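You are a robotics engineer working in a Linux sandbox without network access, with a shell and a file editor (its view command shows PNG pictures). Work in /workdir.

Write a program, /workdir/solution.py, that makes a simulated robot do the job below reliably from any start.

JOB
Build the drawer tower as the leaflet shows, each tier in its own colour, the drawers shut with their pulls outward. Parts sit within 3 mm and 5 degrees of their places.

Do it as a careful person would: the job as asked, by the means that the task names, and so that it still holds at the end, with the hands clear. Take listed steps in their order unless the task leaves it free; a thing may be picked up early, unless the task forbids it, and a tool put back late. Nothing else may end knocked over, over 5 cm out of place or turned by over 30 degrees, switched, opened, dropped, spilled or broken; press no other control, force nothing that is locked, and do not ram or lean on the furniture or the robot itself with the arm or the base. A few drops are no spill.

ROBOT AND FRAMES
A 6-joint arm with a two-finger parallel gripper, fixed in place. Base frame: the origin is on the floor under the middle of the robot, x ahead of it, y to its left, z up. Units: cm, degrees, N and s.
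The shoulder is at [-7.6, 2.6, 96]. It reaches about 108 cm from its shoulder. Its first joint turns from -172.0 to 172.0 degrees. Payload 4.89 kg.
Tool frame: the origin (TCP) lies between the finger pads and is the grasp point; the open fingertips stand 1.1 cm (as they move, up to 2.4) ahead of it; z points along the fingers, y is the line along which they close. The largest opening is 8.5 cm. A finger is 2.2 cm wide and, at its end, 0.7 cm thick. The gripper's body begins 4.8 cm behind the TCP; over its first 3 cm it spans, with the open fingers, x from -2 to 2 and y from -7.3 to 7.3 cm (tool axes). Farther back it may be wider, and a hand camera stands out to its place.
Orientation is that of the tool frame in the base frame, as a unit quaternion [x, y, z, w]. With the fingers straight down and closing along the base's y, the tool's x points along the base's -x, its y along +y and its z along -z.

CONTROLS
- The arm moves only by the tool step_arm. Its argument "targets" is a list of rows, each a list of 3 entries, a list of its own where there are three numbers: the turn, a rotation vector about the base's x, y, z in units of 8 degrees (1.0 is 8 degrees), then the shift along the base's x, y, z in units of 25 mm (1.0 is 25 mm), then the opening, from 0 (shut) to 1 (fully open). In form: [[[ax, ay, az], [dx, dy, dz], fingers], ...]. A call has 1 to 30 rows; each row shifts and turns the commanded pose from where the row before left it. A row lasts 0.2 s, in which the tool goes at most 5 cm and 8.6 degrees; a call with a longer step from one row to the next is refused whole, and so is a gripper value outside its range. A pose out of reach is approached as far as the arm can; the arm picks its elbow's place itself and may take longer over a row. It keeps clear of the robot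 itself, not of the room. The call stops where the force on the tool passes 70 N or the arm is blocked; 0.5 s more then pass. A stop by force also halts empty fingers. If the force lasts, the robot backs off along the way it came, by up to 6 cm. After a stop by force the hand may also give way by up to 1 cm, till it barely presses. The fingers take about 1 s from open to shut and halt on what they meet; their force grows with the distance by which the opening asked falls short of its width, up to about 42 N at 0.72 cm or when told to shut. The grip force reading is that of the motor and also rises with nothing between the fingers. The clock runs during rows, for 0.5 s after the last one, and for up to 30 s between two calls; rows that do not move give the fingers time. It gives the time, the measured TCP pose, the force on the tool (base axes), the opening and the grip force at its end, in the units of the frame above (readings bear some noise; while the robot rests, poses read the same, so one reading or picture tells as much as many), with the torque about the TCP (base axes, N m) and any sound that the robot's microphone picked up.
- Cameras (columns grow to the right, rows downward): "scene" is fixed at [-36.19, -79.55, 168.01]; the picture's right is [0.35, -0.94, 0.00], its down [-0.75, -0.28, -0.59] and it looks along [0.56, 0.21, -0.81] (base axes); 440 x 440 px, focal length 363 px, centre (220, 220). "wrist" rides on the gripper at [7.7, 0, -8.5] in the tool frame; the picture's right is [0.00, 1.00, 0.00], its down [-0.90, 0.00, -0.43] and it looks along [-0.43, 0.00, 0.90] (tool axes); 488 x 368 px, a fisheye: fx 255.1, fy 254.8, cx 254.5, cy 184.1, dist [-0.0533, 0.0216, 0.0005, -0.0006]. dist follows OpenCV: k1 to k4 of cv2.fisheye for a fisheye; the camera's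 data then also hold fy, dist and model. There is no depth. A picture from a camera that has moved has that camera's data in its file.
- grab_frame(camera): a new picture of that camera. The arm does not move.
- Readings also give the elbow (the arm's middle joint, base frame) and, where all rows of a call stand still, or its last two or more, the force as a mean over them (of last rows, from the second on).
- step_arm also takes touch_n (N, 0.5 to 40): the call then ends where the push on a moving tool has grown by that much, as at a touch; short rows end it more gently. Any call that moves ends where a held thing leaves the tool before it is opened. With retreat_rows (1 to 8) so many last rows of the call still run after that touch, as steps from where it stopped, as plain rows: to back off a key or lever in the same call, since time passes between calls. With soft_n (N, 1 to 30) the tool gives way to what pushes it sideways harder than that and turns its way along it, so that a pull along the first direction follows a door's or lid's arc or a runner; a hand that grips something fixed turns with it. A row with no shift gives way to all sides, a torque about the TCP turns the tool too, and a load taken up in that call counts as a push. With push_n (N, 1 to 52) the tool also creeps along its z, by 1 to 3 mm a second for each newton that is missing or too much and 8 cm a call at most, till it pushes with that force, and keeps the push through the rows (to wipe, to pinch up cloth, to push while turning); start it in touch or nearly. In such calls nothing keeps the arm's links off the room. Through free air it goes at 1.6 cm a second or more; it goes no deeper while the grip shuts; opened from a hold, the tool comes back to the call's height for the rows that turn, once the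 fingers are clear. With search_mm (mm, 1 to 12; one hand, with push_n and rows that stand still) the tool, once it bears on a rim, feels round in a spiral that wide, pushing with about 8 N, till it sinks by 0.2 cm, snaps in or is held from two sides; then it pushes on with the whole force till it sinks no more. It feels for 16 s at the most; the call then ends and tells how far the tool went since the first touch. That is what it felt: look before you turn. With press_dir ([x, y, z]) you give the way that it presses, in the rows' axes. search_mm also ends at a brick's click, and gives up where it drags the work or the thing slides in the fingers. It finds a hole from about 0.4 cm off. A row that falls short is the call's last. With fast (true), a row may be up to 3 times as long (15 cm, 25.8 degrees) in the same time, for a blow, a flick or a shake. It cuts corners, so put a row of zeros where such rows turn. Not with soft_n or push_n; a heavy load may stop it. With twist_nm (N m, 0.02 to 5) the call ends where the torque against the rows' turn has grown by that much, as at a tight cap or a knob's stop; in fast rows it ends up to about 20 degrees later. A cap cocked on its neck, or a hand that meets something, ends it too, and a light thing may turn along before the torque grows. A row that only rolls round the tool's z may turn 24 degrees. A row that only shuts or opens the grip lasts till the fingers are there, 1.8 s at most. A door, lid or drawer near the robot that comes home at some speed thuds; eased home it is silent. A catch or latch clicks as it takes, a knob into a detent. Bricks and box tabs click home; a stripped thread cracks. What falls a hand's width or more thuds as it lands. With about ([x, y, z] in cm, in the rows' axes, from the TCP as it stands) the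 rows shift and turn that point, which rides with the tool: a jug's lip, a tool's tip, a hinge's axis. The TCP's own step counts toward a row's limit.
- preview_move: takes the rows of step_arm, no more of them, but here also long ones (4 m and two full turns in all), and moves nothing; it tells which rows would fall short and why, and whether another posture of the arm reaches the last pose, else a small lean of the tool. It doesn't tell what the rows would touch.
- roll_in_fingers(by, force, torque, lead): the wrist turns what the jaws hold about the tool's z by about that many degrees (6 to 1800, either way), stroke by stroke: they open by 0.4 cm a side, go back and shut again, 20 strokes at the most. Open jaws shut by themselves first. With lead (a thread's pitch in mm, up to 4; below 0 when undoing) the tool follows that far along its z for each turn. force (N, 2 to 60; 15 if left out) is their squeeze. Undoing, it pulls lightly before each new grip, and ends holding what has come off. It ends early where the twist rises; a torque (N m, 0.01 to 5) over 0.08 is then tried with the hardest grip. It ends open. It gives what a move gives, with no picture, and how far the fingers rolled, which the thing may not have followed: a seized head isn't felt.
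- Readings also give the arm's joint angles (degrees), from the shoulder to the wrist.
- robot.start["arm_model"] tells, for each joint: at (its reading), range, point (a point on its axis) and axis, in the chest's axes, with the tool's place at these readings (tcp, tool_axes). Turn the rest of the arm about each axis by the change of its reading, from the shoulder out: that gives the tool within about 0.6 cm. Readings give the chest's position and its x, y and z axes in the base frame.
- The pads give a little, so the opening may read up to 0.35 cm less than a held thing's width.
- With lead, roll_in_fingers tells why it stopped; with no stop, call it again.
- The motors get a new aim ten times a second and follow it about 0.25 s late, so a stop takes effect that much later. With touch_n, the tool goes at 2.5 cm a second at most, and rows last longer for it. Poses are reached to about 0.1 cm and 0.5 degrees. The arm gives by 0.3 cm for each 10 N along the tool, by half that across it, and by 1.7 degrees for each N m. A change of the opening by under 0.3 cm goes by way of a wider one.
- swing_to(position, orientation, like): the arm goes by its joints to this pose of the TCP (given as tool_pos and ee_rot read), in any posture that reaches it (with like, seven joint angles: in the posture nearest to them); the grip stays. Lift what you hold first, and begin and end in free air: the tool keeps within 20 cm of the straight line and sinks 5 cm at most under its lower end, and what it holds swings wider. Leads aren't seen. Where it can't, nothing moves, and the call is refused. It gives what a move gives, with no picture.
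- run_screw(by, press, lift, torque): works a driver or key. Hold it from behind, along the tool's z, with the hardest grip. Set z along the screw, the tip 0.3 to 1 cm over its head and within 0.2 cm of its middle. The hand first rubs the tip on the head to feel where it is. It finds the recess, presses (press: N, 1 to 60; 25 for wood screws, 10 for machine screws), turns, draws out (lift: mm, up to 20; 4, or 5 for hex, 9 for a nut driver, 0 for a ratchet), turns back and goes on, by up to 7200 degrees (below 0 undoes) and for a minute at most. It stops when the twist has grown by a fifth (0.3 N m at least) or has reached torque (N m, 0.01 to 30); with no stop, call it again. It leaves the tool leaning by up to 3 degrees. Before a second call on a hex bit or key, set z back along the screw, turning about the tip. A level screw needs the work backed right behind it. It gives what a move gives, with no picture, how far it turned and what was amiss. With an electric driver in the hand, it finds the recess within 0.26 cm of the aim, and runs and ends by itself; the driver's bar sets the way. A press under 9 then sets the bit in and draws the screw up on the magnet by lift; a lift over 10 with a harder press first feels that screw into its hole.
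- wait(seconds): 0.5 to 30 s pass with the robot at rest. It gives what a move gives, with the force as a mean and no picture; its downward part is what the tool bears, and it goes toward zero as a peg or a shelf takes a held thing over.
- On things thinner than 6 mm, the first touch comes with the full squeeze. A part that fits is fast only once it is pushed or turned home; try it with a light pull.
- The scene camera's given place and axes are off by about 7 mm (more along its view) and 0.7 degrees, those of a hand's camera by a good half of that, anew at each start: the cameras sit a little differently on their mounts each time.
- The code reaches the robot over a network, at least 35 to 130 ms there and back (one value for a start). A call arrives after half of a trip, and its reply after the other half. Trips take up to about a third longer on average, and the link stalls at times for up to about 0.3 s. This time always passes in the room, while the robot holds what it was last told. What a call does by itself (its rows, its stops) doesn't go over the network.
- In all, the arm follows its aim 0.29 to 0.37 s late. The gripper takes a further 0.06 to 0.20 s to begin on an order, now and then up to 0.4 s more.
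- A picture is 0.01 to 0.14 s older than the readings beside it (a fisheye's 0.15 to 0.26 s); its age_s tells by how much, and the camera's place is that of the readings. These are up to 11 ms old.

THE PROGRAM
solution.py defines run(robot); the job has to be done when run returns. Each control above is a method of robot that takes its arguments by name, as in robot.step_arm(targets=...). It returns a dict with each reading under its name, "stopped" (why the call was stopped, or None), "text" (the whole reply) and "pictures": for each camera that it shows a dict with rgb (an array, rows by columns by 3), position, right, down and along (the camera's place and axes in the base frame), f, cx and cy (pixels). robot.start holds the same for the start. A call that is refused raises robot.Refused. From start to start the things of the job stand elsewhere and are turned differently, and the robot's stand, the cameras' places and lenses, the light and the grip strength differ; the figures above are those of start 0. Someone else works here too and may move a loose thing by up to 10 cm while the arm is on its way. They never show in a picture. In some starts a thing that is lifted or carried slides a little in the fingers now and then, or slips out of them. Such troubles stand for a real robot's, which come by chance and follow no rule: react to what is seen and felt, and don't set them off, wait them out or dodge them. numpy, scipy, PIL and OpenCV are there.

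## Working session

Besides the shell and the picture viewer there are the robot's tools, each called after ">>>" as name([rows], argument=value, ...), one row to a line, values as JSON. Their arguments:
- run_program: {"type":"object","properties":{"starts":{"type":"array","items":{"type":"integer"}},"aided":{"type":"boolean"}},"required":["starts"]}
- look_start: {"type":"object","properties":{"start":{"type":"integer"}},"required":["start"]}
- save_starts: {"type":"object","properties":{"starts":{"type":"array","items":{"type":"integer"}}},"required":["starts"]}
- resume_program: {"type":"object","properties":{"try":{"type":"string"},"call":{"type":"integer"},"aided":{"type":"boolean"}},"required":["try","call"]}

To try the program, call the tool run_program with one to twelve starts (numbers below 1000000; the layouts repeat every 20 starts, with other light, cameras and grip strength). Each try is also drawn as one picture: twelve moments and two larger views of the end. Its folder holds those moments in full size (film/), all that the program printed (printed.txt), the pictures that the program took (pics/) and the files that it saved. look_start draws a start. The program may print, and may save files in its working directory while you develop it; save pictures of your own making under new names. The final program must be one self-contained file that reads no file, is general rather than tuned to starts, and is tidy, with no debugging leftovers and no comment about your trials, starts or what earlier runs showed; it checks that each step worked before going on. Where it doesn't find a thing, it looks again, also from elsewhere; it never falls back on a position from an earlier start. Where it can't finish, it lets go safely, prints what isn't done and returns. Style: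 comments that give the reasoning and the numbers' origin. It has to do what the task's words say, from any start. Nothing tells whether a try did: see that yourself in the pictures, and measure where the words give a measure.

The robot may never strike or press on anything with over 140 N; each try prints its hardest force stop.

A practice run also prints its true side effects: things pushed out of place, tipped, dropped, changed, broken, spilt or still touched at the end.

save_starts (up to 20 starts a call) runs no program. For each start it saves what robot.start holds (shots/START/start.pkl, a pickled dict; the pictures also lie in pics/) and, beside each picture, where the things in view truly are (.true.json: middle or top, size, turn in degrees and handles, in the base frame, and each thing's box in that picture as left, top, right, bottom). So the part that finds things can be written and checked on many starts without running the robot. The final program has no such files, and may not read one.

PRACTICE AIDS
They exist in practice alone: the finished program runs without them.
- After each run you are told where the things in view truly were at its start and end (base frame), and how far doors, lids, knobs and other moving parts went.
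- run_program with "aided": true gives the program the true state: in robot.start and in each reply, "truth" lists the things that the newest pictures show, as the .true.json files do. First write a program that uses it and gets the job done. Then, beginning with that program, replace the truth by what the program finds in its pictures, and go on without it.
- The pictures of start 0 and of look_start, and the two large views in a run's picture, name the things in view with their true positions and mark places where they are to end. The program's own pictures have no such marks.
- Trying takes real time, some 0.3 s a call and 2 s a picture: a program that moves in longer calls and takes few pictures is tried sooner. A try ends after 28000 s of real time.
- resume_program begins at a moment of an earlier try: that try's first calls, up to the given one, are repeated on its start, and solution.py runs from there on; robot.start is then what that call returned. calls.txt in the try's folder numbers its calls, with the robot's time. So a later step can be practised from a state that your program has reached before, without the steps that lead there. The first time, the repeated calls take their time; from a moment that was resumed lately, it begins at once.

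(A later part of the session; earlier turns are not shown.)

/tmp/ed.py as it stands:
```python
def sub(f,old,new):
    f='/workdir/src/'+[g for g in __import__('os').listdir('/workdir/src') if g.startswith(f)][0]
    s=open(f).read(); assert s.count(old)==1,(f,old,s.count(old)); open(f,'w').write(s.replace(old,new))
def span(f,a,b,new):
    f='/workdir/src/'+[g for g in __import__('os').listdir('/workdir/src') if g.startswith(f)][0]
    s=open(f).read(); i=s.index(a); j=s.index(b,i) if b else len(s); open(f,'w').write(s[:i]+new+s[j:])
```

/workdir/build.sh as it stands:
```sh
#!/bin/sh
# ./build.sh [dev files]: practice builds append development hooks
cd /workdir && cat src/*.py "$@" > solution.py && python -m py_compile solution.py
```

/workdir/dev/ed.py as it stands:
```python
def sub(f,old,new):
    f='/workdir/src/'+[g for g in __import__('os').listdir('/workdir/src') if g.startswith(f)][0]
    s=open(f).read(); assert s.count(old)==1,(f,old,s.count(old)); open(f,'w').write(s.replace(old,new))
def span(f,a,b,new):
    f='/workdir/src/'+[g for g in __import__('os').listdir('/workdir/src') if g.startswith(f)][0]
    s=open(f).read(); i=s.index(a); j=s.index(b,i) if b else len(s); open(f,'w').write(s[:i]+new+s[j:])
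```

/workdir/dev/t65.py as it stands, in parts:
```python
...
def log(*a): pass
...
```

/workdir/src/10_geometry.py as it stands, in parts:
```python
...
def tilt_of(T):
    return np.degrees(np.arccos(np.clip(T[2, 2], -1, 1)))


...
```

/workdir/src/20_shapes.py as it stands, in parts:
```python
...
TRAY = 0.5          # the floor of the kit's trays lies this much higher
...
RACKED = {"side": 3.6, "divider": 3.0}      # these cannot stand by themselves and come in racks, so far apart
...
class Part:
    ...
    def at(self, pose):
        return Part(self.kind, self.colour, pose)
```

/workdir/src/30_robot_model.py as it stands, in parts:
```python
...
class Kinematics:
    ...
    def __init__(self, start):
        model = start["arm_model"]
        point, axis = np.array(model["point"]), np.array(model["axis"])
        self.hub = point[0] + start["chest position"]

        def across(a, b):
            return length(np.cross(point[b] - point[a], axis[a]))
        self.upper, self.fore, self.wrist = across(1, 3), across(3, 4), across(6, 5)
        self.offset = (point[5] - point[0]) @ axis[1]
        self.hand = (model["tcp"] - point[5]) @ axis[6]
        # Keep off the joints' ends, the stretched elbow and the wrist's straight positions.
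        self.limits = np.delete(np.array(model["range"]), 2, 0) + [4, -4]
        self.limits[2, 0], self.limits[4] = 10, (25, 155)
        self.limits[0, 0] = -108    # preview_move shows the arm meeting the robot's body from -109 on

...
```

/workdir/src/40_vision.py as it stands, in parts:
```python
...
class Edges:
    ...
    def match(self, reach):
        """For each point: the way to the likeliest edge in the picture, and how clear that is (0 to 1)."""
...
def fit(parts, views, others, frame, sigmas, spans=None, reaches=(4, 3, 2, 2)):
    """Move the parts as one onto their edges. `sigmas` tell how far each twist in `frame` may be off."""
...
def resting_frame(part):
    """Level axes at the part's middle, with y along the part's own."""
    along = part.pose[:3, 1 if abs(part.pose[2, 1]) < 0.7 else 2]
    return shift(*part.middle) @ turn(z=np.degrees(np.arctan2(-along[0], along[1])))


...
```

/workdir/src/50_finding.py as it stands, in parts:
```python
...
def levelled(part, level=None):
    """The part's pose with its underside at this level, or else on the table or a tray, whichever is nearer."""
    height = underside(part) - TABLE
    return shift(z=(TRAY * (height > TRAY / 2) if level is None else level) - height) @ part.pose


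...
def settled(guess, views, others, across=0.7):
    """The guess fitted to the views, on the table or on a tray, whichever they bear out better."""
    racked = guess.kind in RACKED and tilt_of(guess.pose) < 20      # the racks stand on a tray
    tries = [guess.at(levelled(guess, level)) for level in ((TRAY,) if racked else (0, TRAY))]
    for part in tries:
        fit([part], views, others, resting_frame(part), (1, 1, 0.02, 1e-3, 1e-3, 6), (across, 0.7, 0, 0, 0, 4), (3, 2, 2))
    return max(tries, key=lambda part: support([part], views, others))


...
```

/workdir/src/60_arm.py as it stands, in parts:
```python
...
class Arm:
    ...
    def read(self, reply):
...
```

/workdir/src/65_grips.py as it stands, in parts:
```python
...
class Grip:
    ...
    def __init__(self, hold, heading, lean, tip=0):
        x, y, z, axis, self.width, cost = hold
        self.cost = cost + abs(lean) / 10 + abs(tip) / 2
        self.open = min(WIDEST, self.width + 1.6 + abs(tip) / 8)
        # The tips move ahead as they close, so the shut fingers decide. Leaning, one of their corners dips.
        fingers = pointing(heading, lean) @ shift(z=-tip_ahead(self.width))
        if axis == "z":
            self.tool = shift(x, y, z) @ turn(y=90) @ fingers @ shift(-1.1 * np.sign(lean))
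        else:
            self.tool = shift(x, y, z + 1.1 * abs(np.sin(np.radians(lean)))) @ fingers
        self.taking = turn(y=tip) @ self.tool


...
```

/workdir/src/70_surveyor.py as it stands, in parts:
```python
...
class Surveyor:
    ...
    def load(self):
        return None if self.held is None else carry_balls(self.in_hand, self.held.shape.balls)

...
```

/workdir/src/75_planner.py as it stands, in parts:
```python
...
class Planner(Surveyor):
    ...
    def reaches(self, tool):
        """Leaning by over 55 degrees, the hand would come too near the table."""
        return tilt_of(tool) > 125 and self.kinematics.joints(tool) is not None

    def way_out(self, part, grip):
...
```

>>> run_program(starts=[1132,1130])

```text
start 1132: the program ran to its end; ended at 476 s after 200 calls; force stops 0; side effects: none; picture: runs/057_start1132/film.png
truly, at the start (base frame, cm): tower base middle [46.5, -62.6, 77.8], turned -132.0 degrees; side panel middle [29.5, -87.5, 78.6], turned 135.0 degrees; side panel middle [26.9, -84.9, 78.6], turned 135.0 degrees; wide drawer middle [63.2, -43.6, 77.6], turned -50.0 degrees; divider middle [14.3, -72.3, 77.3], turned 135.0 degrees; divider middle [12.2, -70.2, 77.3], turned 135.0 degrees; deck middle [62.1, -22.0, 78.2], turned -50.0 degrees; side panel middle [24.4, -82.4, 78.6], turned 135.0 degrees; side panel middle [21.8, -79.8, 78.6], turned 135.0 degrees; small drawer middle [37.1, -77.2, 77.6], turned 135.0 degrees; small drawer middle [29.2, -70.1, 77.6], turned -125.0 degrees; deck middle [73.3, -35.1, 78.2], turned -50.0 degrees; side panel middle [19.3, -77.3, 78.6], turned 135.0 degrees; side panel middle [16.7, -74.7, 78.6], turned 135.0 degrees; small drawer middle [18.7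, -62.4, 77.6], turned -126.0 degrees; small drawer middle [29.8, -46.3, 77.1], turned 178.0 degrees
truly, at the end (base frame, cm): tower base middle [45.7, -48.9, 77.8], turned -141.0 degrees; side panel middle [50.8, -44.9, 78.3], turned -141.0 degrees; side panel middle [60.7, -56.6, 80.0], turned 43.0 degrees; wide drawer middle [63.2, -43.6, 77.6], turned -50.0 degrees; divider middle [14.3, -72.3, 77.3], turned 135.0 degrees; divider middle [12.2, -70.2, 77.3], turned 135.0 degrees; deck middle [62.1, -22.0, 78.2], turned -50.0 degrees; side panel middle [24.4, -82.4, 78.6], turned 135.0 degrees; side panel middle [21.8, -79.8, 78.6], turned 135.0 degrees; small drawer middle [37.1, -77.2, 77.6], turned 135.0 degrees; small drawer middle [29.2, -70.1, 77.6], turned -125.0 degrees; deck middle [73.3, -35.1, 78.2], turned -50.0 degrees; side panel middle [19.3, -77.3, 78.6], turned 135.0 degrees; side panel middle [16.7, -74.7, 78.6], turned 135.0 degrees; small drawer middle [18.7, -62.4, 77.6], turned -126.0 degrees; small drawer middle [29.8, -46.3, 77.1], turned 178.0 degrees
Trouble: there is no clear way for the arm.
Trouble: there is no clear way for the arm.
Trouble: there is no clear way for the arm.
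Trouble: there is no clear way for the arm.
Trouble: there is no clear way for the arm.
Trouble: there is no clear way for the arm.
Trouble: there is no clear way for the arm.
Stopped: 7 tries in a row failed. Not done: pink side, pink wide drawer, yellow divider, yellow divider, white deck, white side, white side, blue deck, blue side, blue side, blue top, white small drawer, white small drawer, blue small drawer, blue small drawer, pink cup.

start 1130: the program ran to its end; ended at 657 s after 344 calls; force stops 0; side effects: none; picture: runs/057_start1130/film.png
truly, at the start (base frame, cm): tower base middle [64.8, -13.8, 77.8], turned 135.0 degrees; side panel middle [71.2, -50.9, 78.6], turned 173.0 degrees; side panel middle [67.6, -50.5, 78.6], turned 173.0 degrees; wide drawer middle [66.4, 9.6, 77.6], turned 3.0 degrees; divider middle [50.0, -48.4, 77.3], turned 173.0 degrees; divider middle [47.0, -48.0, 77.3], turned 173.0 degrees; deck middle [48.5, 21.7, 78.2], turned 3.0 degrees; side panel middle [64.1, -50.1, 78.6], turned 173.0 degrees; side panel middle [60.5, -49.6, 78.6], turned 173.0 degrees; small drawer middle [70.8, -38.1, 77.6], turned 173.0 degrees; small drawer middle [62.3, -37.1, 77.6], turned 173.0 degrees; deck middle [65.7, 22.7, 78.2], turned 3.0 degrees; side panel middle [56.9, -49.2, 78.6], turned 173.0 degrees; side panel middle [53.3, -48.8, 78.6], turned 173.0 degrees; small drawer middle [46.4, -16.6, 77.1], turned -41.0 degrees; small drawer middle [45.2, -35.0, 77.6], turned 173.0 degrees
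truly, at the end (base frame, cm): tower base middle [66.0, -11.2, 77.8], turned -101.0 degrees; side panel middle [67.3, -4.7, 78.3], turned 79.0 degrees; side panel middle [64.7, -17.6, 78.3], turned 80.0 degrees; wide drawer middle [66.4, 9.6, 77.6], turned 3.0 degrees; divider middle [50.0, -48.4, 77.3], turned 173.0 degrees; divider middle [47.0, -48.0, 77.3], turned 173.0 degrees; deck middle [48.5, 21.7, 78.2], turned 3.0 degrees; side panel middle [64.1, -50.1, 78.6], turned 173.0 degrees; side panel middle [60.5, -49.6, 78.6], turned 173.0 degrees; small drawer middle [70.8, -38.1, 77.6], turned 173.0 degrees; small drawer middle [62.3, -37.1, 77.6], turned 173.0 degrees; deck middle [65.7, 22.7, 78.2], turned 3.0 degrees; side panel middle [56.9, -49.2, 78.6], turned 173.0 degrees; side panel middle [53.3, -48.8, 78.6], turned 173.0 degrees; small drawer middle [46.4, -16.6, 77.1], turned -41.0 degrees; small drawer middle [45.2, -35.1, 77.6], turned 173.0 degrees
Trouble: the pink side does not stand where it was put.
The tower is built and its drawers are shut.
```

```bash
cd /workdir; for r in runs/057_*; do echo $r; grep -v '^place' $r/log.txt | awk '/TEST/{f=1} f' | grep -v "refit .* \(blue\|white\|yellow\|pink base\|pink wide\|pink cup\)" | cut -c1-170 | head -70; done
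```

```text
runs/057_start1130
TEST fallen [('pink side', array([81.4, 21.8, 75.4]), array([ 1., -0., -0.]), 0)] []
  refit 25 pink side 0.82 0.0 [ 0.02  0.04  0.   -0.    0.   -0.18]
  gripped 0.87 20.6 [-0.35  0.06  0.23] [ 0.03 -0.02  0.06 -0.09 -0.08  0.08]
  lifted 0.87 [-0.12  0.08 -0.1 ] 212.6
  edgewise 26 pink side 8 4.0 [ 0.03 -0.05 -0.7 ]  [-0.03  0.03  0.06]
  guess pink side [ 62.12 -17.37  80.45] 90 0.48 1.6
  guess pink side [ 58.01 -25.37  76.23] 79 0.94 22.9
  guess pink side [ 58.08 -25.38  75.94] 90 0.5 2.9
around [ 58.3  -25.48  77.  ] 3 lacking []
search: lacking []
TEST fallen [('pink side', array([81.4, 21.8, 75.4]), array([ 1., -0., -0.]), 0), ('pink side', array([ 58. , -25.4,  76.2]), array([ 0.98, -0.05,  0.19]), 0)] []
STEP 1 244.2 call 108
  refit 31 pink side 0.9 12.8 [ 0.04  0.03 -0.01 -0.   -0.   -0.04]
  gripped 4.61 21.0 [0.04 0.43 2.82] [ 0.02 -0.03  0.07 -0.38  0.18  0.17]
  taken 32 pink side 0.66 [-0.09 -0.01 -0.01 -0.3  -0.09  0.01]
  lifted 4.61 [-0.2   0.01 -0.12] 276.7
  held 33 pink side 0.66 0.71 0.76  [-0.03  0.03 -0.01  0.21 -0.01 -0.16]
  held 34 pink side 0.66 0.79 0.84  [ 0.07 -0.02 -0.03 -0.15  0.    0.12]
  refit 35 pink side 0.53 15.6 [ 0.05 -0.15 -0.5  -0.    0.    1.53]
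TROUBLE the pink side does not stand where it was put call 137 298.9
  refit 39 pink side 0.97 0.0 [-0.03 -0.    0.    0.   -0.    0.18]
  refit 39 pink side 0.86 12.8 [ 0.09 -0.11  0.01  0.    0.    3.36]
around [78.36 32.68 77.  ] 3 lacking []
search: lacking []
plan pink side 4.0 [  1.2   47.65 104.08 200.28  76.23 168.13] [-19.6   35.88 129.1  204.61  84.    -7.19]
  refit 40 pink side 0.91 18.1 [ 0.18  0.29 -0.    0.    0.   -0.05]
  gripped 0.89 20.9 [ 0.07 -0.07  0.23] [ 0.06 -0.06  0.08  0.16 -0.16 -0.11]
  lifted 0.89 [-0.07  0.02 -0.46] 343.7
  edgewise 41 pink side 7 5.2 [-0.1  -0.05  3.84] MOVED [-0.06 -0.31 -0.08]
  edgewise 42 pink side 7 4.5 [ 0.03 -0.15  1.84] MOVED [ 0.    0.31 -0.01]
  track 42 pink base 0.93 [-0.04 -0.02 -0.12]
  stood [ 0.08  0.08 -0.14 -0.03  0.19 -0.  ]
  gripped 0.93 20.7 [ 0.02 -0.06 -0.11] [-0.04  0.06  0.02 -0.13  0.08  0.02]
  edgewise 43 pink side 7 4.6 [0.   0.15 1.88] MOVED [-0.05  0.12 -0.07]
  seat [ 0.05  0.03  0.71  0.   -0.11 -0.07] 0.87
  edgewise 44 pink side 7 4.7 [-0.07  0.2   2.96] MOVED [-0.05  0.08 -0.08]
  stood [ 0.05 -0.08 -0.15  0.1  -0.11 -0.17]
  gripped 0.9 20.6 [-0.1   0.08 -0.22] [ 0.04 -0.06 -0.03 -0.09 -0.44 -0.1 ]
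  edgewise 45 pink side 7 5.7 [ 0.   -0.05 -0.51]  [-0.07  0.18 -0.19]
  seat [-0.03  0.06  0.53  0.21  0.21  0.3 ] 0.86
  edgewise 46 pink side 7 5.6 [ 0.03 -0.   -0.25]  [-0.04  0.23 -0.03]
  stood [ 0.01  0.02  0.02  0.3  -0.26 -0.11]
  gripped 0.93 20.9 [-0.05 -0.18 -0.03] [-0.07  0.01  0.09 -0.03 -0.18 -0.01]
  edgewise 47 pink side 7 5.7 [-0.07 -0.05 -0.57]  [-0.03  0.25 -0.01]
  seat [ 0.02 -0.01  0.57  0.13 -0.02 -0.  ] 0.89
  edgewise 48 pink side 7 5.2 [0.07 0.05 0.85] MOVED [-0.02  0.02  0.02]
  stood [ 0.01  0.04 -0.05 -0.03  0.18  0.04]
  gripped 0.92 21.3 [-0.03 -0.02  0.16] [ 0.03 -0.06  0.01 -0.2  -0.05  0.18]
  edgewise 49 pink side 7 5.2 [-0.07 -0.05 -0.52]  [-0.03  0.2  -0.  ]
  seat [ 0.01  0.06  0.66  0.11 -0.06  0.01] 0.88
  edgewise 50 pink side 7 5.1 [0.   0.05 0.78] MOVED [-0.04  0.34 -0.04]
  stood [-0.07 -0.08 -0.07 -0.16  0.09  0.07]
  gripped 0.9 21.4 [0.1  0.09 0.07] [ 0.02 -0.04 -0.01 -0.3   0.07  0.21]
  edgewise 51 pink side 7 5.5 [0.03 0.05 0.51]  [-0.02  0.29  0.03]
  seat [-0.    0.1   0.61  0.23  0.2  -0.03] 0.9
  seat [ 0.    0.06  0.58  0.37 -0.19  0.07] 0.9
  edgewise 52 pink side 7 5.0 [-0.07 -0.1  -1.54] MOVED [0.   0.26 0.11]
  stood [ 0.05 -0.1   0.18 -0.29  0.06 -0.17]
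  gripped 0.88 20.4 [ 0.07 -0.03 -0.06] [ 0.01  0.02  0.04 -0.18 -0.3   0.3 ]
  edgewise 53 pink side 7 5.5 [-0.1  -0.1  -0.53]  [-0.02  0.12  0.01]
  seat [-0.02  0.01  0.67 -0.   -0.21  0.13] 0.88
  edgewise 54 pink side 7 5.3 [0.   0.05 1.07] MOVED [-0.01  0.36  0.06]
  edgewise 55 pink side 7 5.8 [-0.05 -0.    0.27]  [-0.03  0.09 -0.02]
  track 55 pink base 0.95 [ 0.09 -0.03 -0.06]
  seat [ 0.08  0.05  0.47  0.25 -0.14 -0.06] 0.88
  seat [-0.05 -0.02 -0.03 -0.   -0.2   0.05] 0.88
  track 56 pink base 0.72 [-0.02 -0.01  0.16]
  check 56 pink side 0.78 [ 0.   -0.11 -0.    0.06 -0.   -0.4 ] 
STEP 2 493.2 call 258
  refit 57 pink side 0.88 13.4 [ 0.02  0.03  0.01  0.   -0.   -0.26]
runs/057_start1132
TEST fallen [('pink side', array([ 50.3, -60.6,  75.4]), array([ 1., -0., -0.]), 0)] []
  refit 25 pink side 0.85 0.0 [ 0.07 -0.06  0.01 -0.    0.    0.39]
  gripped 0.89 34.8 [ 0.14  0.23 -0.1 ] [ 0.02  0.   -0.03 -0.17 -0.19 -0.04]
  lifted 0.89 [ 0.02 -0.03  0.15] 206.2
  edgewise 26 pink side 8 4.9 [ 0.03 -0.   -0.55]  [-0.   -0.17 -0.1 ]
  guess pink side [ 56.97 -39.18  80.45] 90 0.48 4.5
  guess pink side [ 40.46 -34.7   79.95] 90 0.53 2.7
  guess pink side [ 41.41 -37.04  75.44] 90 0.97 24.7
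  guess pink side [ 41.4  -37.04  75.44] 90 0.52 3.9
around [ 41.91 -37.65  77.  ] 3 lacking []
search: lacking []
TEST fallen [('pink side', array([ 50.3, -60.6,  75.4]), array([ 1., -0., -0.]), 0), ('pink side', array([ 41.4, -37. ,  75.4]), array([ 1., -0.,  0.]), 0)] []
STEP 1 241.9 call 105
  refit 31 pink side 0.86 12.6 [ 0.07 -0.    0.01 -0.    0.   -0.04]
  gripped 4.6 34.5 [-0.02 -0.18  0.2 ] [-0.03 -0.01 -0.02 -0.14  0.16  0.11]
  taken 32 pink side 0.83 [-0.04  0.04 -0.04 -0.04  0.    0.01]
  lifted 4.6 [-0.01  0.23 -0.04] 265.7
  held 33 pink side 0.83 0.78 0.83  [ 0.   -0.01  0.02  0.02 -0.02  0.04]
  held 34 pink side 0.83 0.82 0.87  [ 0.02 -0.01  0.    0.04  0.02 -0.01]
  refit 35 pink side 0.76 13.0 [-0.12 -0.01  0.   -0.    0.   -0.73]
STEP 1 290.6 call 129
plan pink side 4.0 [-74.1   47.38 106.69 203.32  79.99  -8.51] [-55.79  55.85  55.83  71.79  93.15  -3.76]
  refit 36 pink side 0.68 13.0 [ 0.09  0.04 -0.    0.   -0.    0.44]
  gripped 0.92 34.3 [ 0.13  0.18 -0.02] [ 0.05  0.12  0.02 -0.14  0.22  0.01]
  lifted 0.87 [-0.08  0.09 -0.23] 312.8
  edgewise 37 pink side 8 5.6 [-0.03 -0.05 -0.65]  [ 0.01 -0.04  0.18]
  edgewise 38 pink side 8 5.5 [ 0.07 -0.    0.55]  [ 0.03 -0.01 -0.01]
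  track 38 pink base 0.97 [ 0.    0.03 -0.12]
  seat [-0.04 -0.07  0.   -0.02  0.08 -0.14] 0.87
  track 39 pink base 0.93 [ 0.05  0.03 -0.39]
  check 39 pink side 0.86 [ 0.    0.03  0.01 -0.    0.    0.06] 
STEP 2 345.8 call 156
  refit 40 pink side 0.87 13.4 [-0.02  0.01  0.01 -0.   -0.   -0.08]
  gripped 4.6 34.2 [0.03 0.1  0.22] [-0.04 -0.05 -0.02  0.02  0.18  0.08]
  taken 41 pink side 0.78 [ 0.02 -0.05  0.02  0.11  0.02 -0.02]
  lifted 4.6 [ 0.01  0.06 -0.38] 375.4
  held 42 pink side 0.78 0.8 0.85  [-0.02  0.01 -0.01 -0.01  0.05 -0.06]
  held 43 pink side 0.78 0.31 0.68 MOVED [ 0.21 -0.01 -0.21  0.23  1.22  0.02]
  refit 44 pink side 0.94 18.7 [ 0.16  0.2   0.    0.   -0.    0.73]
STEP 2 402.6 call 182
plan pink side 4.0 [-59.44  48.29 104.11 201.54  79.31 170.89] [-75.7   35.99 127.15 200.54  74.66 -19.08]
  refit 45 pink side 0.81 22.5 [-0.3   0.12  0.5  -0.   -0.   -1.14]
  gripped 0.86 34.9 [0.14 0.27 0.12] [-0.01  0.14  0.02 -0.18  0.   -0.2 ]
  lifted 0.86 [-0.2  -0.22 -0.4 ] 430.0
  edgewise 46 pink side 7 4.2 [-0.05  1.25  3.65] MOVED [ 0.04 -0.1   0.12]
TROUBLE there is no clear way for the arm call 195 430.0
TROUBLE there is no clear way for the arm call 195 430.0
TROUBLE there is no clear way for the arm call 195 430.0
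TROUBLE there is no clear way for the arm call 195 430.0
TROUBLE there is no clear way for the arm call 195 430.0
TROUBLE there is no clear way for the arm call 195 430.0
TROUBLE there is no clear way for the arm call 195 430.0
```

```bash
cd /workdir; cat > dev/t66.py <<'E'
exec(open('dev/lib.py').read())
import re
st=collections.defaultdict(list)
for run in sorted(glob.glob('runs/04[2467]_start*')+glob.glob('runs/05[4-9]_start*')+glob.glob('runs/0[6-9]*_start*')):
    cur=None
    for l in open(run+'/log.txt'):
        if l.startswith('plan'):
            cur=[None,0,0] if ' side' in l else None
        if cur is None: continue
        m=re.match(r'  edgewise (\d+) ',l)
        if m and cur[0] is None:
            d=pickle.load(open(run+'/v%03d.pk'%int(m[1]),'rb')); gt=d[6][1]
            cur[0]=int(round(np.degrees(np.arccos(-gt[2,2]))*np.sign(-gt[2,0] or 1)))
        if l.startswith('  edgewise'): cur[1]+=1
        if l.startswith('  check') and cur[0] is not None:
            st[cur[0]].append(cur[1]-2); cur=None
for k in sorted(st): print(k,len(st[k]),sorted(collections.Counter(st[k]).items()))
E
python dev/t66.py;  grep -v '^place' runs/057_start1130/log.txt | awk '/STEP 2/{f=1} f' | cut -c1-150 | head -40
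```

```text
-50 4 [(0, 2), (3, 1), (25, 1)]
-40 16 [(0, 14), (1, 2)]
-30 1 [(1, 1)]
0 327 [(0, 267), (1, 49), (2, 2), (3, 3), (4, 5), (5, 1)]
10 38 [(0, 33), (1, 4), (5, 1)]
20 20 [(0, 15), (1, 3), (3, 1), (4, 1)]
30 20 [(0, 16), (1, 2), (2, 1), (3, 1)]
40 2 [(5, 1), (13, 1)]
STEP 2 493.2 call 258
  refit 57 pink side 0.88 13.4 [ 0.02  0.03  0.01  0.   -0.   -0.26]
  gripped 4.61 20.9 [-0.04 -0.22  0.14] [ 0.04  0.06  0.01 -0.03 -0.19  0.17]
  taken 58 pink side 0.8 [ 0.05  0.01  0.04 -0.02 -0.02 -0.02]
  lifted 4.61 [-0.06 -0.14 -0.23] 516.6
  held 59 pink side 0.8 0.74 0.79 MOVED [ 0.02 -0.01  0.03 -0.19 -0.47 -0.09]
  held 60 pink side 0.8 0.83 0.88  [-0.    0.02 -0.03  0.07  0.11 -0.07]
  refit 61 pink side 0.93 19.6 [ 0.04 -0.03 -0.    0.   -0.    0.88]
STEP 2 542.0 call 283
plan pink side 4.0 [  13.79   50.54   97.29  194.53  110.43 -161.79] [-25.02  53.59  60.46  75.    99.43 168.59]
  refit 62 pink side 0.85 21.9 [-0.28  0.13  0.5  -0.   -0.   -0.51]
  gripped 0.86 20.7 [-0.1   0.04  0.12] [ 0.01  0.01  0.05  0.18  0.16 -0.03]
  lifted 0.86 [ 0.15 -0.04 -0.36] 564.5
  edgewise 63 pink side 7 4.5 [-0.12 -0.    2.72] MOVED [ 0.   -0.1  -0.01]
  edgewise 64 pink side 7 3.7 [0.05 0.4  1.6 ] MOVED [ 0.03  0.14 -0.08]
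  track 64 pink base 0.9 [ 0.04 -0.04  0.06]
  stood [-0.01 -0.13 -0.65 -0.12 -0.01  0.1 ]
  gripped 0.87 20.9 [-0.01  0.18  0.21] [-0.06 -0.05  0.05  0.3   0.27 -0.06]
  edgewise 65 pink side 7 4.8 [-0.05  0.4   2.2 ] MOVED [-0.03  0.04  0.01]
  seat [ 0.03 -0.    0.68 -0.12 -0.1  -0.03] 0.92
  edgewise 66 pink side 7 4.5 [0.03 0.45 2.76] MOVED [ 0.02  0.25 -0.13]
  stood [-0.   -0.02  0.27 -0.05  0.04  0.17]
  gripped 0.86 21.0 [ 0.22 -0.17  0.57] [ 0.07  0.   -0.04  0.44  0.26  0.01]
  edgewise 67 pink side 7 4.5 [0.05 0.1  0.98] MOVED [ 0.02  0.44 -0.15]
  seat [-0.02  0.04  0.68  0.07  0.1  -0.23] 0.86
  edgewise 68 pink side 7 4.7 [0.03 0.1  0.98] MOVED [ 0.01  0.13 -0.09]
  stood [ 0.02 -0.04 -0.1  -0.26 -0.14  0.02]
  gripped 0.93 20.9 [0.05 0.24 0.39] [ 0.03  0.02 -0.03  0.24  0.01 -0.15]
  edgewise 69 pink side 7 4.2 [-0.05  0.05  1.27] MOVED [ 0.02  0.31 -0.16]
  seat [-0.05  0.01  0.02 -0.03  0.11 -0.22] 0.9
  nudge 70 [0.68 0.79] MOVED [-0.01 -0.28 -0.51]
  track 70 pink base 0.79 [ 0.   -0.    0.01]
  check 70 pink side 0.64 [ 0.02  0.02 -0.   -0.01 -0.07  0.25] 
```

```bash
cd /workdir; cat > /tmp/e.py <<'E'
exec(open('dev/ed.py').read())
span('50','''    racked = guess.kind in RACKED and tilt_of''','''    for part in tries:
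        fit([part], views, others, resting_frame(part), (1, 1''','''    levels = (0, TRAY)
    if guess.kind in RACKED and tilt_of(guess.pose) < 20:       # the racks stand on a tray
        levels = (TRAY,)
    elif guess.kind in RACKED and len(views) == 1:              # one edge-on view does not tell the height
        levels = (None,)
    tries = [guess.at(levelled(guess, level)) for level in levels]
''')
sub('65',"self.cost = cost + abs(lean) / 10 + abs(tip) / 2","self.cost = cost + abs(lean) / 10 + abs(tip) / 2 + (lean > 30) / 2     # from low down, the camera sees less")
sub('30',"""        self.limits[2, 0], self.limits[4] = 10, (25, 155)
""","""        self.limits[2, 0], self.limits[4], self.limits[5] = 10, (25, 155), self.limits[5] + [-3, 3]
""")
sub('75','''        """Leaning by over 55 degrees, the hand would come too near the table."""
        return tilt_of(tool) > 125 and self.kinematics.joints(tool) is not None
''','''        """Leaning by over 55 degrees, the hand would come too near the table. The last joint keeps a few
        degrees in hand, as a part may turn out to stand a little differently."""
        joints = self.kinematics.joints(tool) if tilt_of(tool) > 125 else None
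        return joints is not None and abs(joints[5]) < self.kinematics.limits[5, 1] - 3
''')
E
python /tmp/e.py; ./build.sh dev/hook.py dev/e51.py; cat dev/sum.py | head -30
```

```text
# one line per start: what happened at each step
import sys,re,glob
for a in sys.argv[1:]:
  for d in sorted(glob.glob('/workdir/runs/%s*'%a)):
    out=d.split('/')[-1]+':'
    for l in open(d+'/log.txt'):
        w=l.split(); n=re.findall(r'-?\d+\.?\d*(?:e-?\d+)?',l)
        if not w: continue
        if w[0]=='STEP': out+=' |%s'%w[1]
        elif w[0]=='seat': out+=' S%.1f'%float(n[2])
        elif w[0]=='slid': out+=' D%.1f'%-float(n[1]) if abs(float(n[1])+8.3)>.2 else ''
        elif w[0]=='nudge': out+=' NUDGE'
        elif 'MOVED' in l: out+=' m'
        elif w[0]=='stood': out+=' sq'
        elif w[0] in('LOST','SOUND'): out+=' '+w[0]
        elif w[0]=='TROUBLE': out+=' T(%s)'%' '.join(w[1:-3])[:60]
    print(out)
```

>>> run_program(starts=[1132,1130,1135])

```text
start 1132: the program ran to its end; ended at 501 s after 238 calls; force stops 0; side effects: none; picture: runs/058_start1132/film.png
truly, at the start (base frame, cm): tower base middle [46.5, -62.6, 77.8], turned -132.0 degrees; side panel middle [29.5, -87.5, 78.6], turned 135.0 degrees; side panel middle [26.9, -84.9, 78.6], turned 135.0 degrees; wide drawer middle [63.2, -43.6, 77.6], turned -50.0 degrees; divider middle [14.3, -72.3, 77.3], turned 135.0 degrees; divider middle [12.2, -70.2, 77.3], turned 135.0 degrees; deck middle [62.1, -22.0, 78.2], turned -50.0 degrees; side panel middle [24.4, -82.4, 78.6], turned 135.0 degrees; side panel middle [21.8, -79.8, 78.6], turned 135.0 degrees; small drawer middle [37.1, -77.2, 77.6], turned 135.0 degrees; small drawer middle [29.2, -70.1, 77.6], turned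 -125.0 degrees; deck middle [73.3, -35.1, 78.2], turned -50.0 degrees; side panel middle [19.3, -77.3, 78.6], turned 135.0 degrees; side panel middle [16.7, -74.7, 78.6], turned 135.0 degrees; small drawer middle [18.7, -62.4, 77.6], turned -126.0 degrees; small drawer middle [29.8, -46.3, 77.1], turned 178.0 degrees
truly, at the end (base frame, cm): tower base middle [46.7, -50.3, 77.8], turned -140.0 degrees; side panel middle [41.7, -54.5, 78.3], turned -141.0 degrees; side panel middle [51.8, -46.1, 78.3], turned -141.0 degrees; wide drawer middle [63.2, -43.6, 77.6], turned -50.0 degrees; divider middle [14.3, -72.3, 77.3], turned 135.0 degrees; divider middle [12.2, -70.2, 77.3], turned 135.0 degrees; deck middle [62.1, -22.0, 78.2], turned -50.0 degrees; side panel middle [24.4, -82.4, 78.6], turned 135.0 degrees; side panel middle [21.8, -79.8, 78.6], turned 135.0 degrees; small drawer middle [37.1, -77.2, 77.6], turned 135.0 degrees; small drawer middle [29.2, -70.1, 77.6], turned -125.0 degrees; deck middle [73.3, -35.1, 78.2], turned -50.0 degrees; side panel middle [19.3, -77.3, 78.6], turned 135.0 degrees; side panel middle [16.7, -74.7, 78.6], turned 135.0 degrees; small drawer middle [18.7, -62.4, 77.6], turned -126.0 degrees; small drawer middle [29.8, -46.3, 77.1], turned 178.0 degrees
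Trouble: a part slipped out of the fingers.
Trouble: the pink side does not stand as it was last seen.
The tower is built and its drawers are shut.

start 1130: the program ran to its end; ended at 930 s after 391 calls; force stops 0; side effects: none; picture: runs/058_start1130/film.png
truly, at the start (base frame, cm): tower base middle [64.8, -13.8, 77.8], turned 135.0 degrees; side panel middle [71.2, -50.9, 78.6], turned 173.0 degrees; side panel middle [67.6, -50.5, 78.6], turned 173.0 degrees; wide drawer middle [66.4, 9.6, 77.6], turned 3.0 degrees; divider middle [50.0, -48.4, 77.3], turned 173.0 degrees; divider middle [47.0, -48.0, 77.3], turned 173.0 degrees; deck middle [48.5, 21.7, 78.2], turned 3.0 degrees; side panel middle [64.1, -50.1, 78.6], turned 173.0 degrees; side panel middle [60.5, -49.6, 78.6], turned 173.0 degrees; small drawer middle [70.8, -38.1, 77.6], turned 173.0 degrees; small drawer middle [62.3, -37.1, 77.6], turned 173.0 degrees; deck middle [65.7, 22.7, 78.2], turned 3.0 degrees; side panel middle [56.9, -49.2, 78.6], turned 173.0 degrees; side panel middle [53.3, -48.8, 78.6], turned 173.0 degrees; small drawer middle [46.4, -16.6, 77.1], turned -41.0 degrees; small drawer middle [45.2, -35.0, 77.6], turned 173.0 degrees
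truly, at the end (base frame, cm): tower base middle [68.0, -11.0, 77.8], turned -100.0 degrees; side panel middle [62.7, -19.2, 76.0], turned 80.0 degrees; side panel middle [60.3, -28.6, 76.4], turned -97.0 degrees; wide drawer middle [66.4, 9.6, 77.6], turned 3.0 degrees; divider middle [50.0, -48.4, 77.3], turned 173.0 degrees; divider middle [47.0, -48.0, 77.3], turned 173.0 degrees; deck middle [48.5, 21.7, 78.2], turned 3.0 degrees; side panel middle [64.1, -50.1, 78.6], turned 173.0 degrees; side panel middle [60.5, -49.6, 78.6], turned 173.0 degrees; small drawer middle [70.8, -38.1, 77.6], turned 173.0 degrees; small drawer middle [62.3, -37.1, 77.6], turned 173.0 degrees; deck middle [65.7, 22.7, 78.2], turned 3.0 degrees; side panel middle [56.9, -49.2, 78.6], turned 173.0 degrees; side panel middle [53.3, -48.8, 78.6], turned 173.0 degrees; small drawer middle [46.4, -16.6, 77.1], turned -41.0 degrees; small drawer middle [45.2, -35.1, 77.6], turned 173.0 degrees
Trouble: the pink side does not stand as it was last seen.
Trouble: the pink side does not stand as it was last seen.
Trouble: the pink side does not stand where it was put.
Trouble: the pink side does not stand where it was put.
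Trouble: no pink side was found.
Trouble: no pink side was found.
Trouble: no pink side was found.
Trouble: no pink side was found.
Trouble: no pink side was found.
Stopped: 7 tries in a row failed. Not done: pink side, pink side, pink wide drawer, yellow divider, yellow divider, white deck, white side, white side, blue deck, blue side, blue side, blue top, white small drawer, white small drawer, blue small drawer, blue small drawer, pink cup.

start 1135: the program ran to its end; ended at 584 s after 317 calls; force stops 0; side effects: none; picture: runs/058_start1135/film.png
truly, at the start (base frame, cm): tower base middle [45.1, -67.2, 77.8], turned 58.0 degrees; side panel middle [26.5, -96.1, 78.6], turned 131.0 degrees; side panel middle [24.1, -93.4, 78.6], turned 131.0 degrees; wide drawer middle [59.7, -52.4, 77.6], turned -45.0 degrees; divider middle [12.5, -79.9, 77.3], turned 131.0 degrees; divider middle [10.6, -77.7, 77.3], turned 131.0 degrees; deck middle [56.9, -30.9, 78.2], turned -45.0 degrees; side panel middle [21.8, -90.7, 78.6], turned 131.0 degrees; side panel middle [19.4, -88.0, 78.6], turned 131.0 degrees; small drawer middle [34.0, -84.0, 77.6], turned 67.0 degrees; small drawer middle [26.7, -61.5, 77.1], turned -143.0 degrees; deck middle [69.0, -43.2, 78.2], turned -45.0 degrees; side panel middle [17.1, -85.2, 78.6], turned 131.0 degrees; side panel middle [14.7, -82.5, 78.6], turned 131.0 degrees; small drawer middle [23.6, -73.4, 77.6], turned 131.0 degrees; small drawer middle [33.5, -49.1, 77.1], turned 166.0 degrees
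truly, at the end (base frame, cm): tower base middle [48.0, -65.9, 77.8], turned -150.0 degrees; side panel middle [42.3, -69.1, 78.3], turned -149.0 degrees; side panel middle [53.7, -62.5, 78.3], turned -150.0 degrees; wide drawer middle [59.7, -52.4, 77.6], turned -45.0 degrees; divider middle [12.5, -79.9, 77.3], turned 131.0 degrees; divider middle [10.6, -77.7, 77.3], turned 131.0 degrees; deck middle [56.9, -30.9, 78.2], turned -45.0 degrees; side panel middle [21.8, -90.7, 78.6], turned 131.0 degrees; side panel middle [19.4, -88.0, 78.6], turned 131.0 degrees; small drawer middle [34.0, -84.0, 77.6], turned 67.0 degrees; small drawer middle [26.7, -61.5, 77.1], turned -143.0 degrees; deck middle [69.0, -43.2, 78.2], turned -45.0 degrees; side panel middle [17.1, -85.2, 78.6], turned 131.0 degrees; side panel middle [14.3, -81.9, 78.7], turned 131.0 degrees; small drawer middle [23.6, -73.4, 77.6], turned 131.0 degrees; small drawer middle [33.5, -49.1, 77.1], turned 166.0 degrees
The tower is built and its drawers are shut.
```

```bash
cd /workdir; for r in runs/058_*; do echo $r; grep -v '^place' $r/log.txt | awk '/STEP 1/{f=1} f' | grep  "refit .* pink side\|seat\|check\|TROUBLE\|stood\|STEP\|edgewise" | cut -c1-120 | head -32; done
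```

```text
runs/058_start1130
STEP 1 232.6 call 99
  refit 31 pink side 0.55 8.7 [ 0.07  0.32 -0.01 -0.    0.   -0.22]
TROUBLE the pink side does not stand as it was last seen call 103 247.0
  refit 34 pink side 0.94 0.0 [-0.04  0.32  0.01  0.   -0.    0.28]
  refit 36 pink side 0.4 5.0 [-0.62 -0.11  0.01 -0.    0.   -0.07]
TROUBLE the pink side does not stand as it was last seen call 116 276.6
  refit 39 pink side 0.98 0.0 [ 0.1  -0.32 -0.49  0.   -0.   -0.35]
  refit 43 pink side 0.94 0.0 [ 0.01  0.02 -0.    0.   -0.   -0.08]
  refit 41 pink side 0.97 0.0 [-0.01  0.01  0.    0.   -0.    0.01]
STEP 1 357.8 call 159
  refit 49 pink side 0.86 13.5 [-0.02  0.03  0.02  0.    0.    0.18]
  refit 53 pink side 0.38 16.6 [ 0.71  0.27  0.    0.   -0.    0.31]
TROUBLE the pink side does not stand where it was put call 184 402.8
  refit 57 pink side 0.96 0.0 [-0.02  0.05  0.   -0.    0.    0.13]
  refit 57 pink side 0.35 13.5 [ 0.45 -0.84 -0.    0.   -0.   -4.51]
  refit 64 pink side 0.95 0.0 [-0.01 -0.03 -0.    0.   -0.    0.22]
  refit 69 pink side 0.78 10.0 [ 0.01  0.02  0.01  0.    0.   -0.2 ]
  refit 73 pink side 0.37 12.6 [ 0.22 -0.79 -0.   -0.   -0.   -1.31]
TROUBLE the pink side does not stand where it was put call 239 527.6
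  refit 77 pink side 0.25 10.0 [ 0.48 -0.99 -0.5   0.   -0.   -2.23]
TROUBLE no pink side was found call 269 598.8
TROUBLE no pink side was found call 299 674.6
TROUBLE no pink side was found call 330 755.9
TROUBLE no pink side was found call 360 835.5
TROUBLE no pink side was found call 390 913.6
runs/058_start1132
STEP 1 278.7 call 125
  refit 37 pink side 0.9 13.7 [ 0.06 -0.05 -0.01 -0.   -0.   -0.11]
  refit 41 pink side 0.81 17.9 [ 0.02  0.03  0.   -0.    0.   -0.14]
STEP 1 324.2 call 148
  refit 42 pink side 0.63 20.4 [-0.01 -0.02 -0.    0.   -0.    0.39]
  edgewise 43 pink side 3 2.9 [0.05 0.05 0.67]  [ 0.01  0.06 -0.03]
  edgewise 44 pink side 3 3.0 [ 0.   -0.05  0.  ]  [-0.    0.13 -0.  ]
  seat [ 0.   -0.03 -0.03 -0.23 -0.21 -0.29] 0.89
  check 45 pink side 0.78 [-0.01  0.1   0.   -0.   -0.01 -0.26] 
STEP 2 373.6 call 176
  refit 46 pink side 0.86 12.3 [ 0.01  0.    0.01 -0.    0.    0.25]
  refit 50 pink side 0.94 15.5 [-0.13 -0.01 -0.    0.    0.   -0.19]
STEP 2 419.7 call 200
  refit 51 pink side 0.54 15.5 [ 0.1  -0.06  0.    0.   -0.   -0.39]
TROUBLE the pink side does not stand as it was last seen call 203 428.7
  refit 57 pink side 0.6 0.0 [ 0.02 -0.06  0.01 -0.    0.   -0.24]
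  edgewise 58 pink side 8 4.8 [-0.1 -0.   0. ]  [-0.01  0.02  0.2 ]
  edgewise 59 pink side 8 4.5 [ 0.03 -0.05  0.  ]  [-0.04 -0.02  0.04]
  seat [-0.04  0.04 -0.06 -0.39 -0.04  0.  ] 0.88
  check 60 pink side 0.73 [ 0.02 -0.02  0.01  0.    0.   -0.32] 
runs/058_start1135
STEP 1 235.3 call 106
  refit 31 pink side 0.72 9.5 [-0.07 -0.06  0.01  0.   -0.    0.07]
  refit 35 pink side 0.86 14.3 [ 0.07  0.04  0.01 -0.   -0.   -0.57]
STEP 1 284.7 call 131
  refit 36 pink side 0.79 17.6 [-0.04 -0.08 -0.01  0.    0.    0.29]
  edgewise 37 pink side 7 5.8 [0.03 0.05 0.  ]  [ 0.02 -0.02 -0.15]
  edgewise 38 pink side 7 5.4 [0.   0.4  0.54] MOVED [ 0.03 -0.07 -0.13]
  stood [-0.09 -0.08  0.04 -0.41  0.06  0.05]
  edgewise 39 pink side 7 6.0 [ 0.   -0.05  0.26]  [ 0.06 -0.25 -0.17]
  seat [ 0.04 -0.04  0.68 -0.04 -0.01  0.04] 0.88
  edgewise 40 pink side 7 6.0 [ 0.   -0.05  0.26]  [ 0.04 -0.23 -0.15]
  seat [ 0.04 -0.06  0.71 -0.04  0.    0.06] 0.88
  seat [ 0.07  0.    0.68  0.01 -0.09  0.09] 0.88
  edgewise 41 pink side 7 6.0 [ 0.   -0.05  0.26]  [ 0.03 -0.28 -0.11]
  stood [-0.02  0.12 -0.01 -0.05  0.48 -0.42]
  edgewise 42 pink side 7 5.4 [ 0.   -0.    0.84] MOVED [ 0.05 -0.16 -0.17]
  seat [-0.09  0.02  0.69 -0.   -0.16  0.02] 0.87
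  seat [-0.08 -0.01  0.69 -0.   -0.16  0.02] 0.87
  seat [ 0.07 -0.04  0.67 -0.   -0.16  0.02] 0.87
  edgewise 43 pink side 7 5.3 [ 0.   -0.    0.84] MOVED [ 0.01  0.04 -0.13]
  stood [-0.04 -0.02 -0.   -0.09  0.07 -0.08]
  edgewise 44 pink side 7 5.6 [-0.03 -0.   -0.27]  [ 0.06 -0.09 -0.02]
  seat [ 0.05 -0.03  0.69 -0.06 -0.27  0.07] 0.88
  edgewise 45 pink side 7 5.7 [-0.03 -0.   -0.27]  [ 0.04 -0.01  0.01]
  seat [ 0.03 -0.1   0.7  -0.04  0.22  0.05] 0.88
  seat [ 0.05 -0.02  0.7  -0.2  -0.03 -0.02] 0.88
  edgewise 46 pink side 7 5.4 [0.03 0.05 1.33] MOVED [0.03 0.07 0.01]
  stood [-0.05  0.03 -0.03  0.39  0.22  0.07]
  edgewise 47 pink side 7 5.6 [ 0.03 -0.    0.  ]  [ 0.07 -0.22 -0.21]
  seat [-0.05  0.07  0.7   0.   -0.18 -0.16] 0.87
  seat [-0.01 -0.09  0.7   0.01 -0.33  0.17] 0.87
  seat [ 0.08 -0.    0.7   0.01 -0.33  0.17] 0.87
```

```bash
cd /workdir; grep -v '^place' runs/058_start1135/log.txt | awk '/STEP 1/{f=1} f' | grep  "plan\|track\|nudge\|check\|TROUBLE\|STEP\|gripped\|seat" | cut -c1-150 | sed -n '3,9p;24,60p'; grep -v '^place' runs/058_start1130/log.txt | awk '/TEST/{f=1} f' | grep "TEST\|guess.* 0\.[6-9][0-9]* \|gripped\|taken\|held" | cut -c1-200 | head -24; python dev/ov.py 058:1130 31 36 50 52 53 72 -s 1 -c 3 2>&1 | tail -1; sed -n 1,12p dev/ov.py
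```

```text
STEP 1 284.7 call 131
plan pink side 4.5 [-71.5   39.93 134.22 222.77  76.49 168.37] [-64.13  46.18 100.87 186.85  85.61  -5.25]
  gripped 0.88 22.8 [ 0.11 -0.04  0.12] [-0.03  0.09  0.02 -0.1  -0.08 -0.23]
  track 38 pink base 0.96 [ 0.    0.03 -0.06]
  gripped 0.9 22.4 [ 0.1  -0.06  0.02] [-0.09  0.05 -0.16  0.24 -0.12  0.04]
  seat [ 0.04 -0.04  0.68 -0.04 -0.01  0.04] 0.88
  seat [ 0.04 -0.06  0.71 -0.04  0.    0.06] 0.88
  track 49 pink base 0.96 [ 0. -0.  0.]
  seat [ 0.11 -0.02 -0.    0.01 -0.24 -0.04] 0.87
  track 50 pink base 0.82 [-0.03 -0.04  0.06]
  check 50 pink side 0.77 [ 0.    0.07  0.   -0.05  0.06 -0.14] 
STEP 2 470.0 call 257
  gripped 4.57 23.0 [ 0.13 -0.17  0.36] [-0.06 -0.04 -0.02  0.13 -0.07 -0.06]
STEP 2 517.9 call 283
plan pink side 4.0 [-72.47  39.82 134.54 222.65  75.01 -12.98] [-75.75  45.91 101.19 185.92  79.53 167.28]
  gripped 0.89 22.8 [-0.08  0.11 -0.06] [-0.04  0.13  0.04  0.12 -0.01  0.13]
  track 58 pink base 0.88 [ 0.01 -0.09  0.13]
  seat [ 0.06 -0.06  0.51  0.01 -0.15  0.05] 0.89
  seat [ 0.    0.01 -0.02 -0.12 -0.23  0.01] 0.89
  track 59 pink base 0.85 [ 0.03 -0.08 -0.37]
  check 59 pink side 0.88 [-0.01  0.05  0.   -0.01 -0.    0.21] 
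TEST fallen [('pink side', array([57. , -5.3, 75.4]), array([ 1., -0.,  0.]), 0)] []
  gripped 0.87 20.7 [-0.54  0.3   0.25] [-0.01 -0.06 -0.08 -0.01 -0.16  0.12]
  guess white side [ 60.56 -49.65  78.59] 0 0.72 17.8
  guess pink side [ 55.86 -22.32  75.92] 90 0.95 21.6
TEST fallen [('pink side', array([56.9, -5.6, 75.9]), array([ 1., -0.,  0.]), 0), ('pink side', array([ 55.9, -22.3,  75.9]), array([1., 0., 0.]), 0)] []
  guess pink side [56.95 -5.33 75.91] 90 0.96 22.6
  guess pink base [ 69.33 -19.3   77.83] 0 0.93 34.3
  guess pink base [ 69.08 -19.27  77.86] 6 0.79 22.6
  guess pink side [57.03 -5.34 75.43] 90 0.96 27.4
  guess pink side [57.02 -5.34 75.43] 90 0.63 7.4
  gripped 0.4 18.2 [-1.21  0.23  0.13] [ 0.01 -0.05 -0.03  0.31 -0.18 -0.08]
  taken 45 pink base 0.9 [-0.    0.02  0.06 -0.13 -0.   -0.01]
  held 46 pink base 0.9 0.94 0.99  [-0.01  0.02 -0.    0.82 -0.09 -0.01]
  held 47 pink base 0.9 0.93 0.98  [-0.02 -0.04  0.01  0.05  0.06  0.01]
  gripped 4.6 20.4 [-0.04 -0.1   0.23] [ 0.08  0.08  0.09 -0.04 -0.09 -0.01]
  taken 50 pink side 0.81 [ 0.05  0.03  0.02 -0.01  0.01  0.04]
  held 51 pink side 0.81 0.87 0.92  [-0.01 -0.   -0.03 -0.   -0.05 -0.01]
  held 52 pink side 0.81 0.75 0.8  [-0.02  0.04 -0.04 -0.03  0.07  0.06]
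  gripped 4.61 20.9 [-0.19 -0.16 -0.13] [ 0.02  0.02  0.03 -0.05 -0.1  -0.24]
  taken 70 pink side 0.74 [ 0.01  0.06  0.    0.29 -0.15  0.02]
  held 71 pink side 0.74 0.72 0.77  [ 0.03 -0.    0.02  0.02 -0.09  0.01]
  held 72 pink side 0.74 0.74 0.79  [-0.04 -0.02 -0.04  0.01  0.03 -0.  ]
  guess pink side [ 62.68 -19.28  75.44] 90 0.62 5.6
  guess pink side [ 56.07 -35.45  80.45] 90 0.63 2.7
# python dev/ov.py RUN ids... [-s scale] [-c cols] [-n no overlay]
exec(open('/workdir/dev/lib.py').read())
a=sys.argv[1:]; r=a.pop(0).split(':'); d=glob.glob('/workdir/runs/%s_start%s'%(r[0],r[1] if r[1:] else '*'))[0]; sc=2; cols=2; plain=False; crop=None; ids=[]
while a:
    k=a.pop(0)
    if k=='-s': sc=float(a.pop(0))
    elif k=='-c': cols=int(a.pop(0))
    elif k=='-n': plain=True
    elif k=='-k': crop=[int(x) for x in a.pop(0).split(',')]
    else: ids.append(int(k))
ims=[]
for i in ids:
```

View /workdir/v/a.png

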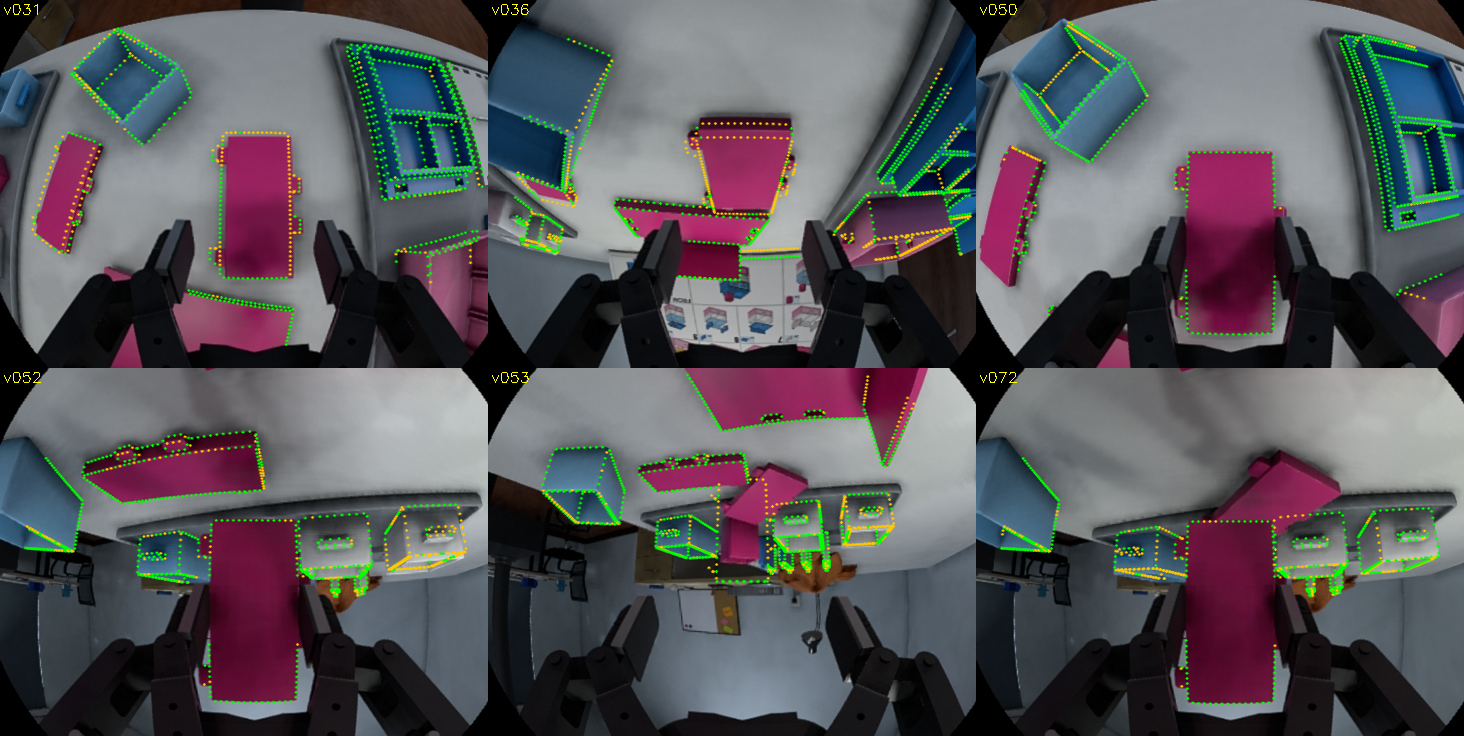

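```bash
cd /workdir; grep -v '^place' runs/058_start1135/log.txt | awk '/STEP 1 284/{f=1} f' | cut -c1-110 | sed -n '34,48p'; python dev/ov.py 058:1135 38 49 -s 2 -c 2 -k 130,30,390,330
```

```text
  edgewise 47 pink side 7 5.6 [ 0.03 -0.    0.  ]  [ 0.07 -0.22 -0.21]
  seat [-0.05  0.07  0.7   0.   -0.18 -0.16] 0.87
  seat [-0.01 -0.09  0.7   0.01 -0.33  0.17] 0.87
  seat [ 0.08 -0.    0.7   0.01 -0.33  0.17] 0.87
  edgewise 48 pink side 7 5.8 [ 0.   -0.    0.53]  [ 0.01  0.01 -0.12]
  edgewise 49 pink side 7 5.3 [ 0.   -0.05  0.27]  [ 0.01  0.01 -0.12]
  nudge 49 [0.68 0.96] MOVED [-0.12  0.11 -1.42]
  track 49 pink base 0.96 [ 0. -0.  0.]
  seat [ 0.11 -0.02 -0.    0.01 -0.24 -0.04] 0.87
  track 50 pink base 0.82 [-0.03 -0.04  0.06]
  check 50 pink side 0.77 [ 0.    0.07  0.   -0.05  0.06 -0.14] 
STEP 2 470.0 call 257
  refit 51 pink side 0.8 12.2 [ 0.06 -0.    0.01  0.    0.    0.15]
  gripped 4.57 23.0 [ 0.13 -0.17  0.36] [-0.06 -0.04 -0.02  0.13 -0.07 -0.06]
  taken 52 pink side 0.66 [ 0.01  0.02  0.06 -0.21  0.07  0.02]
```

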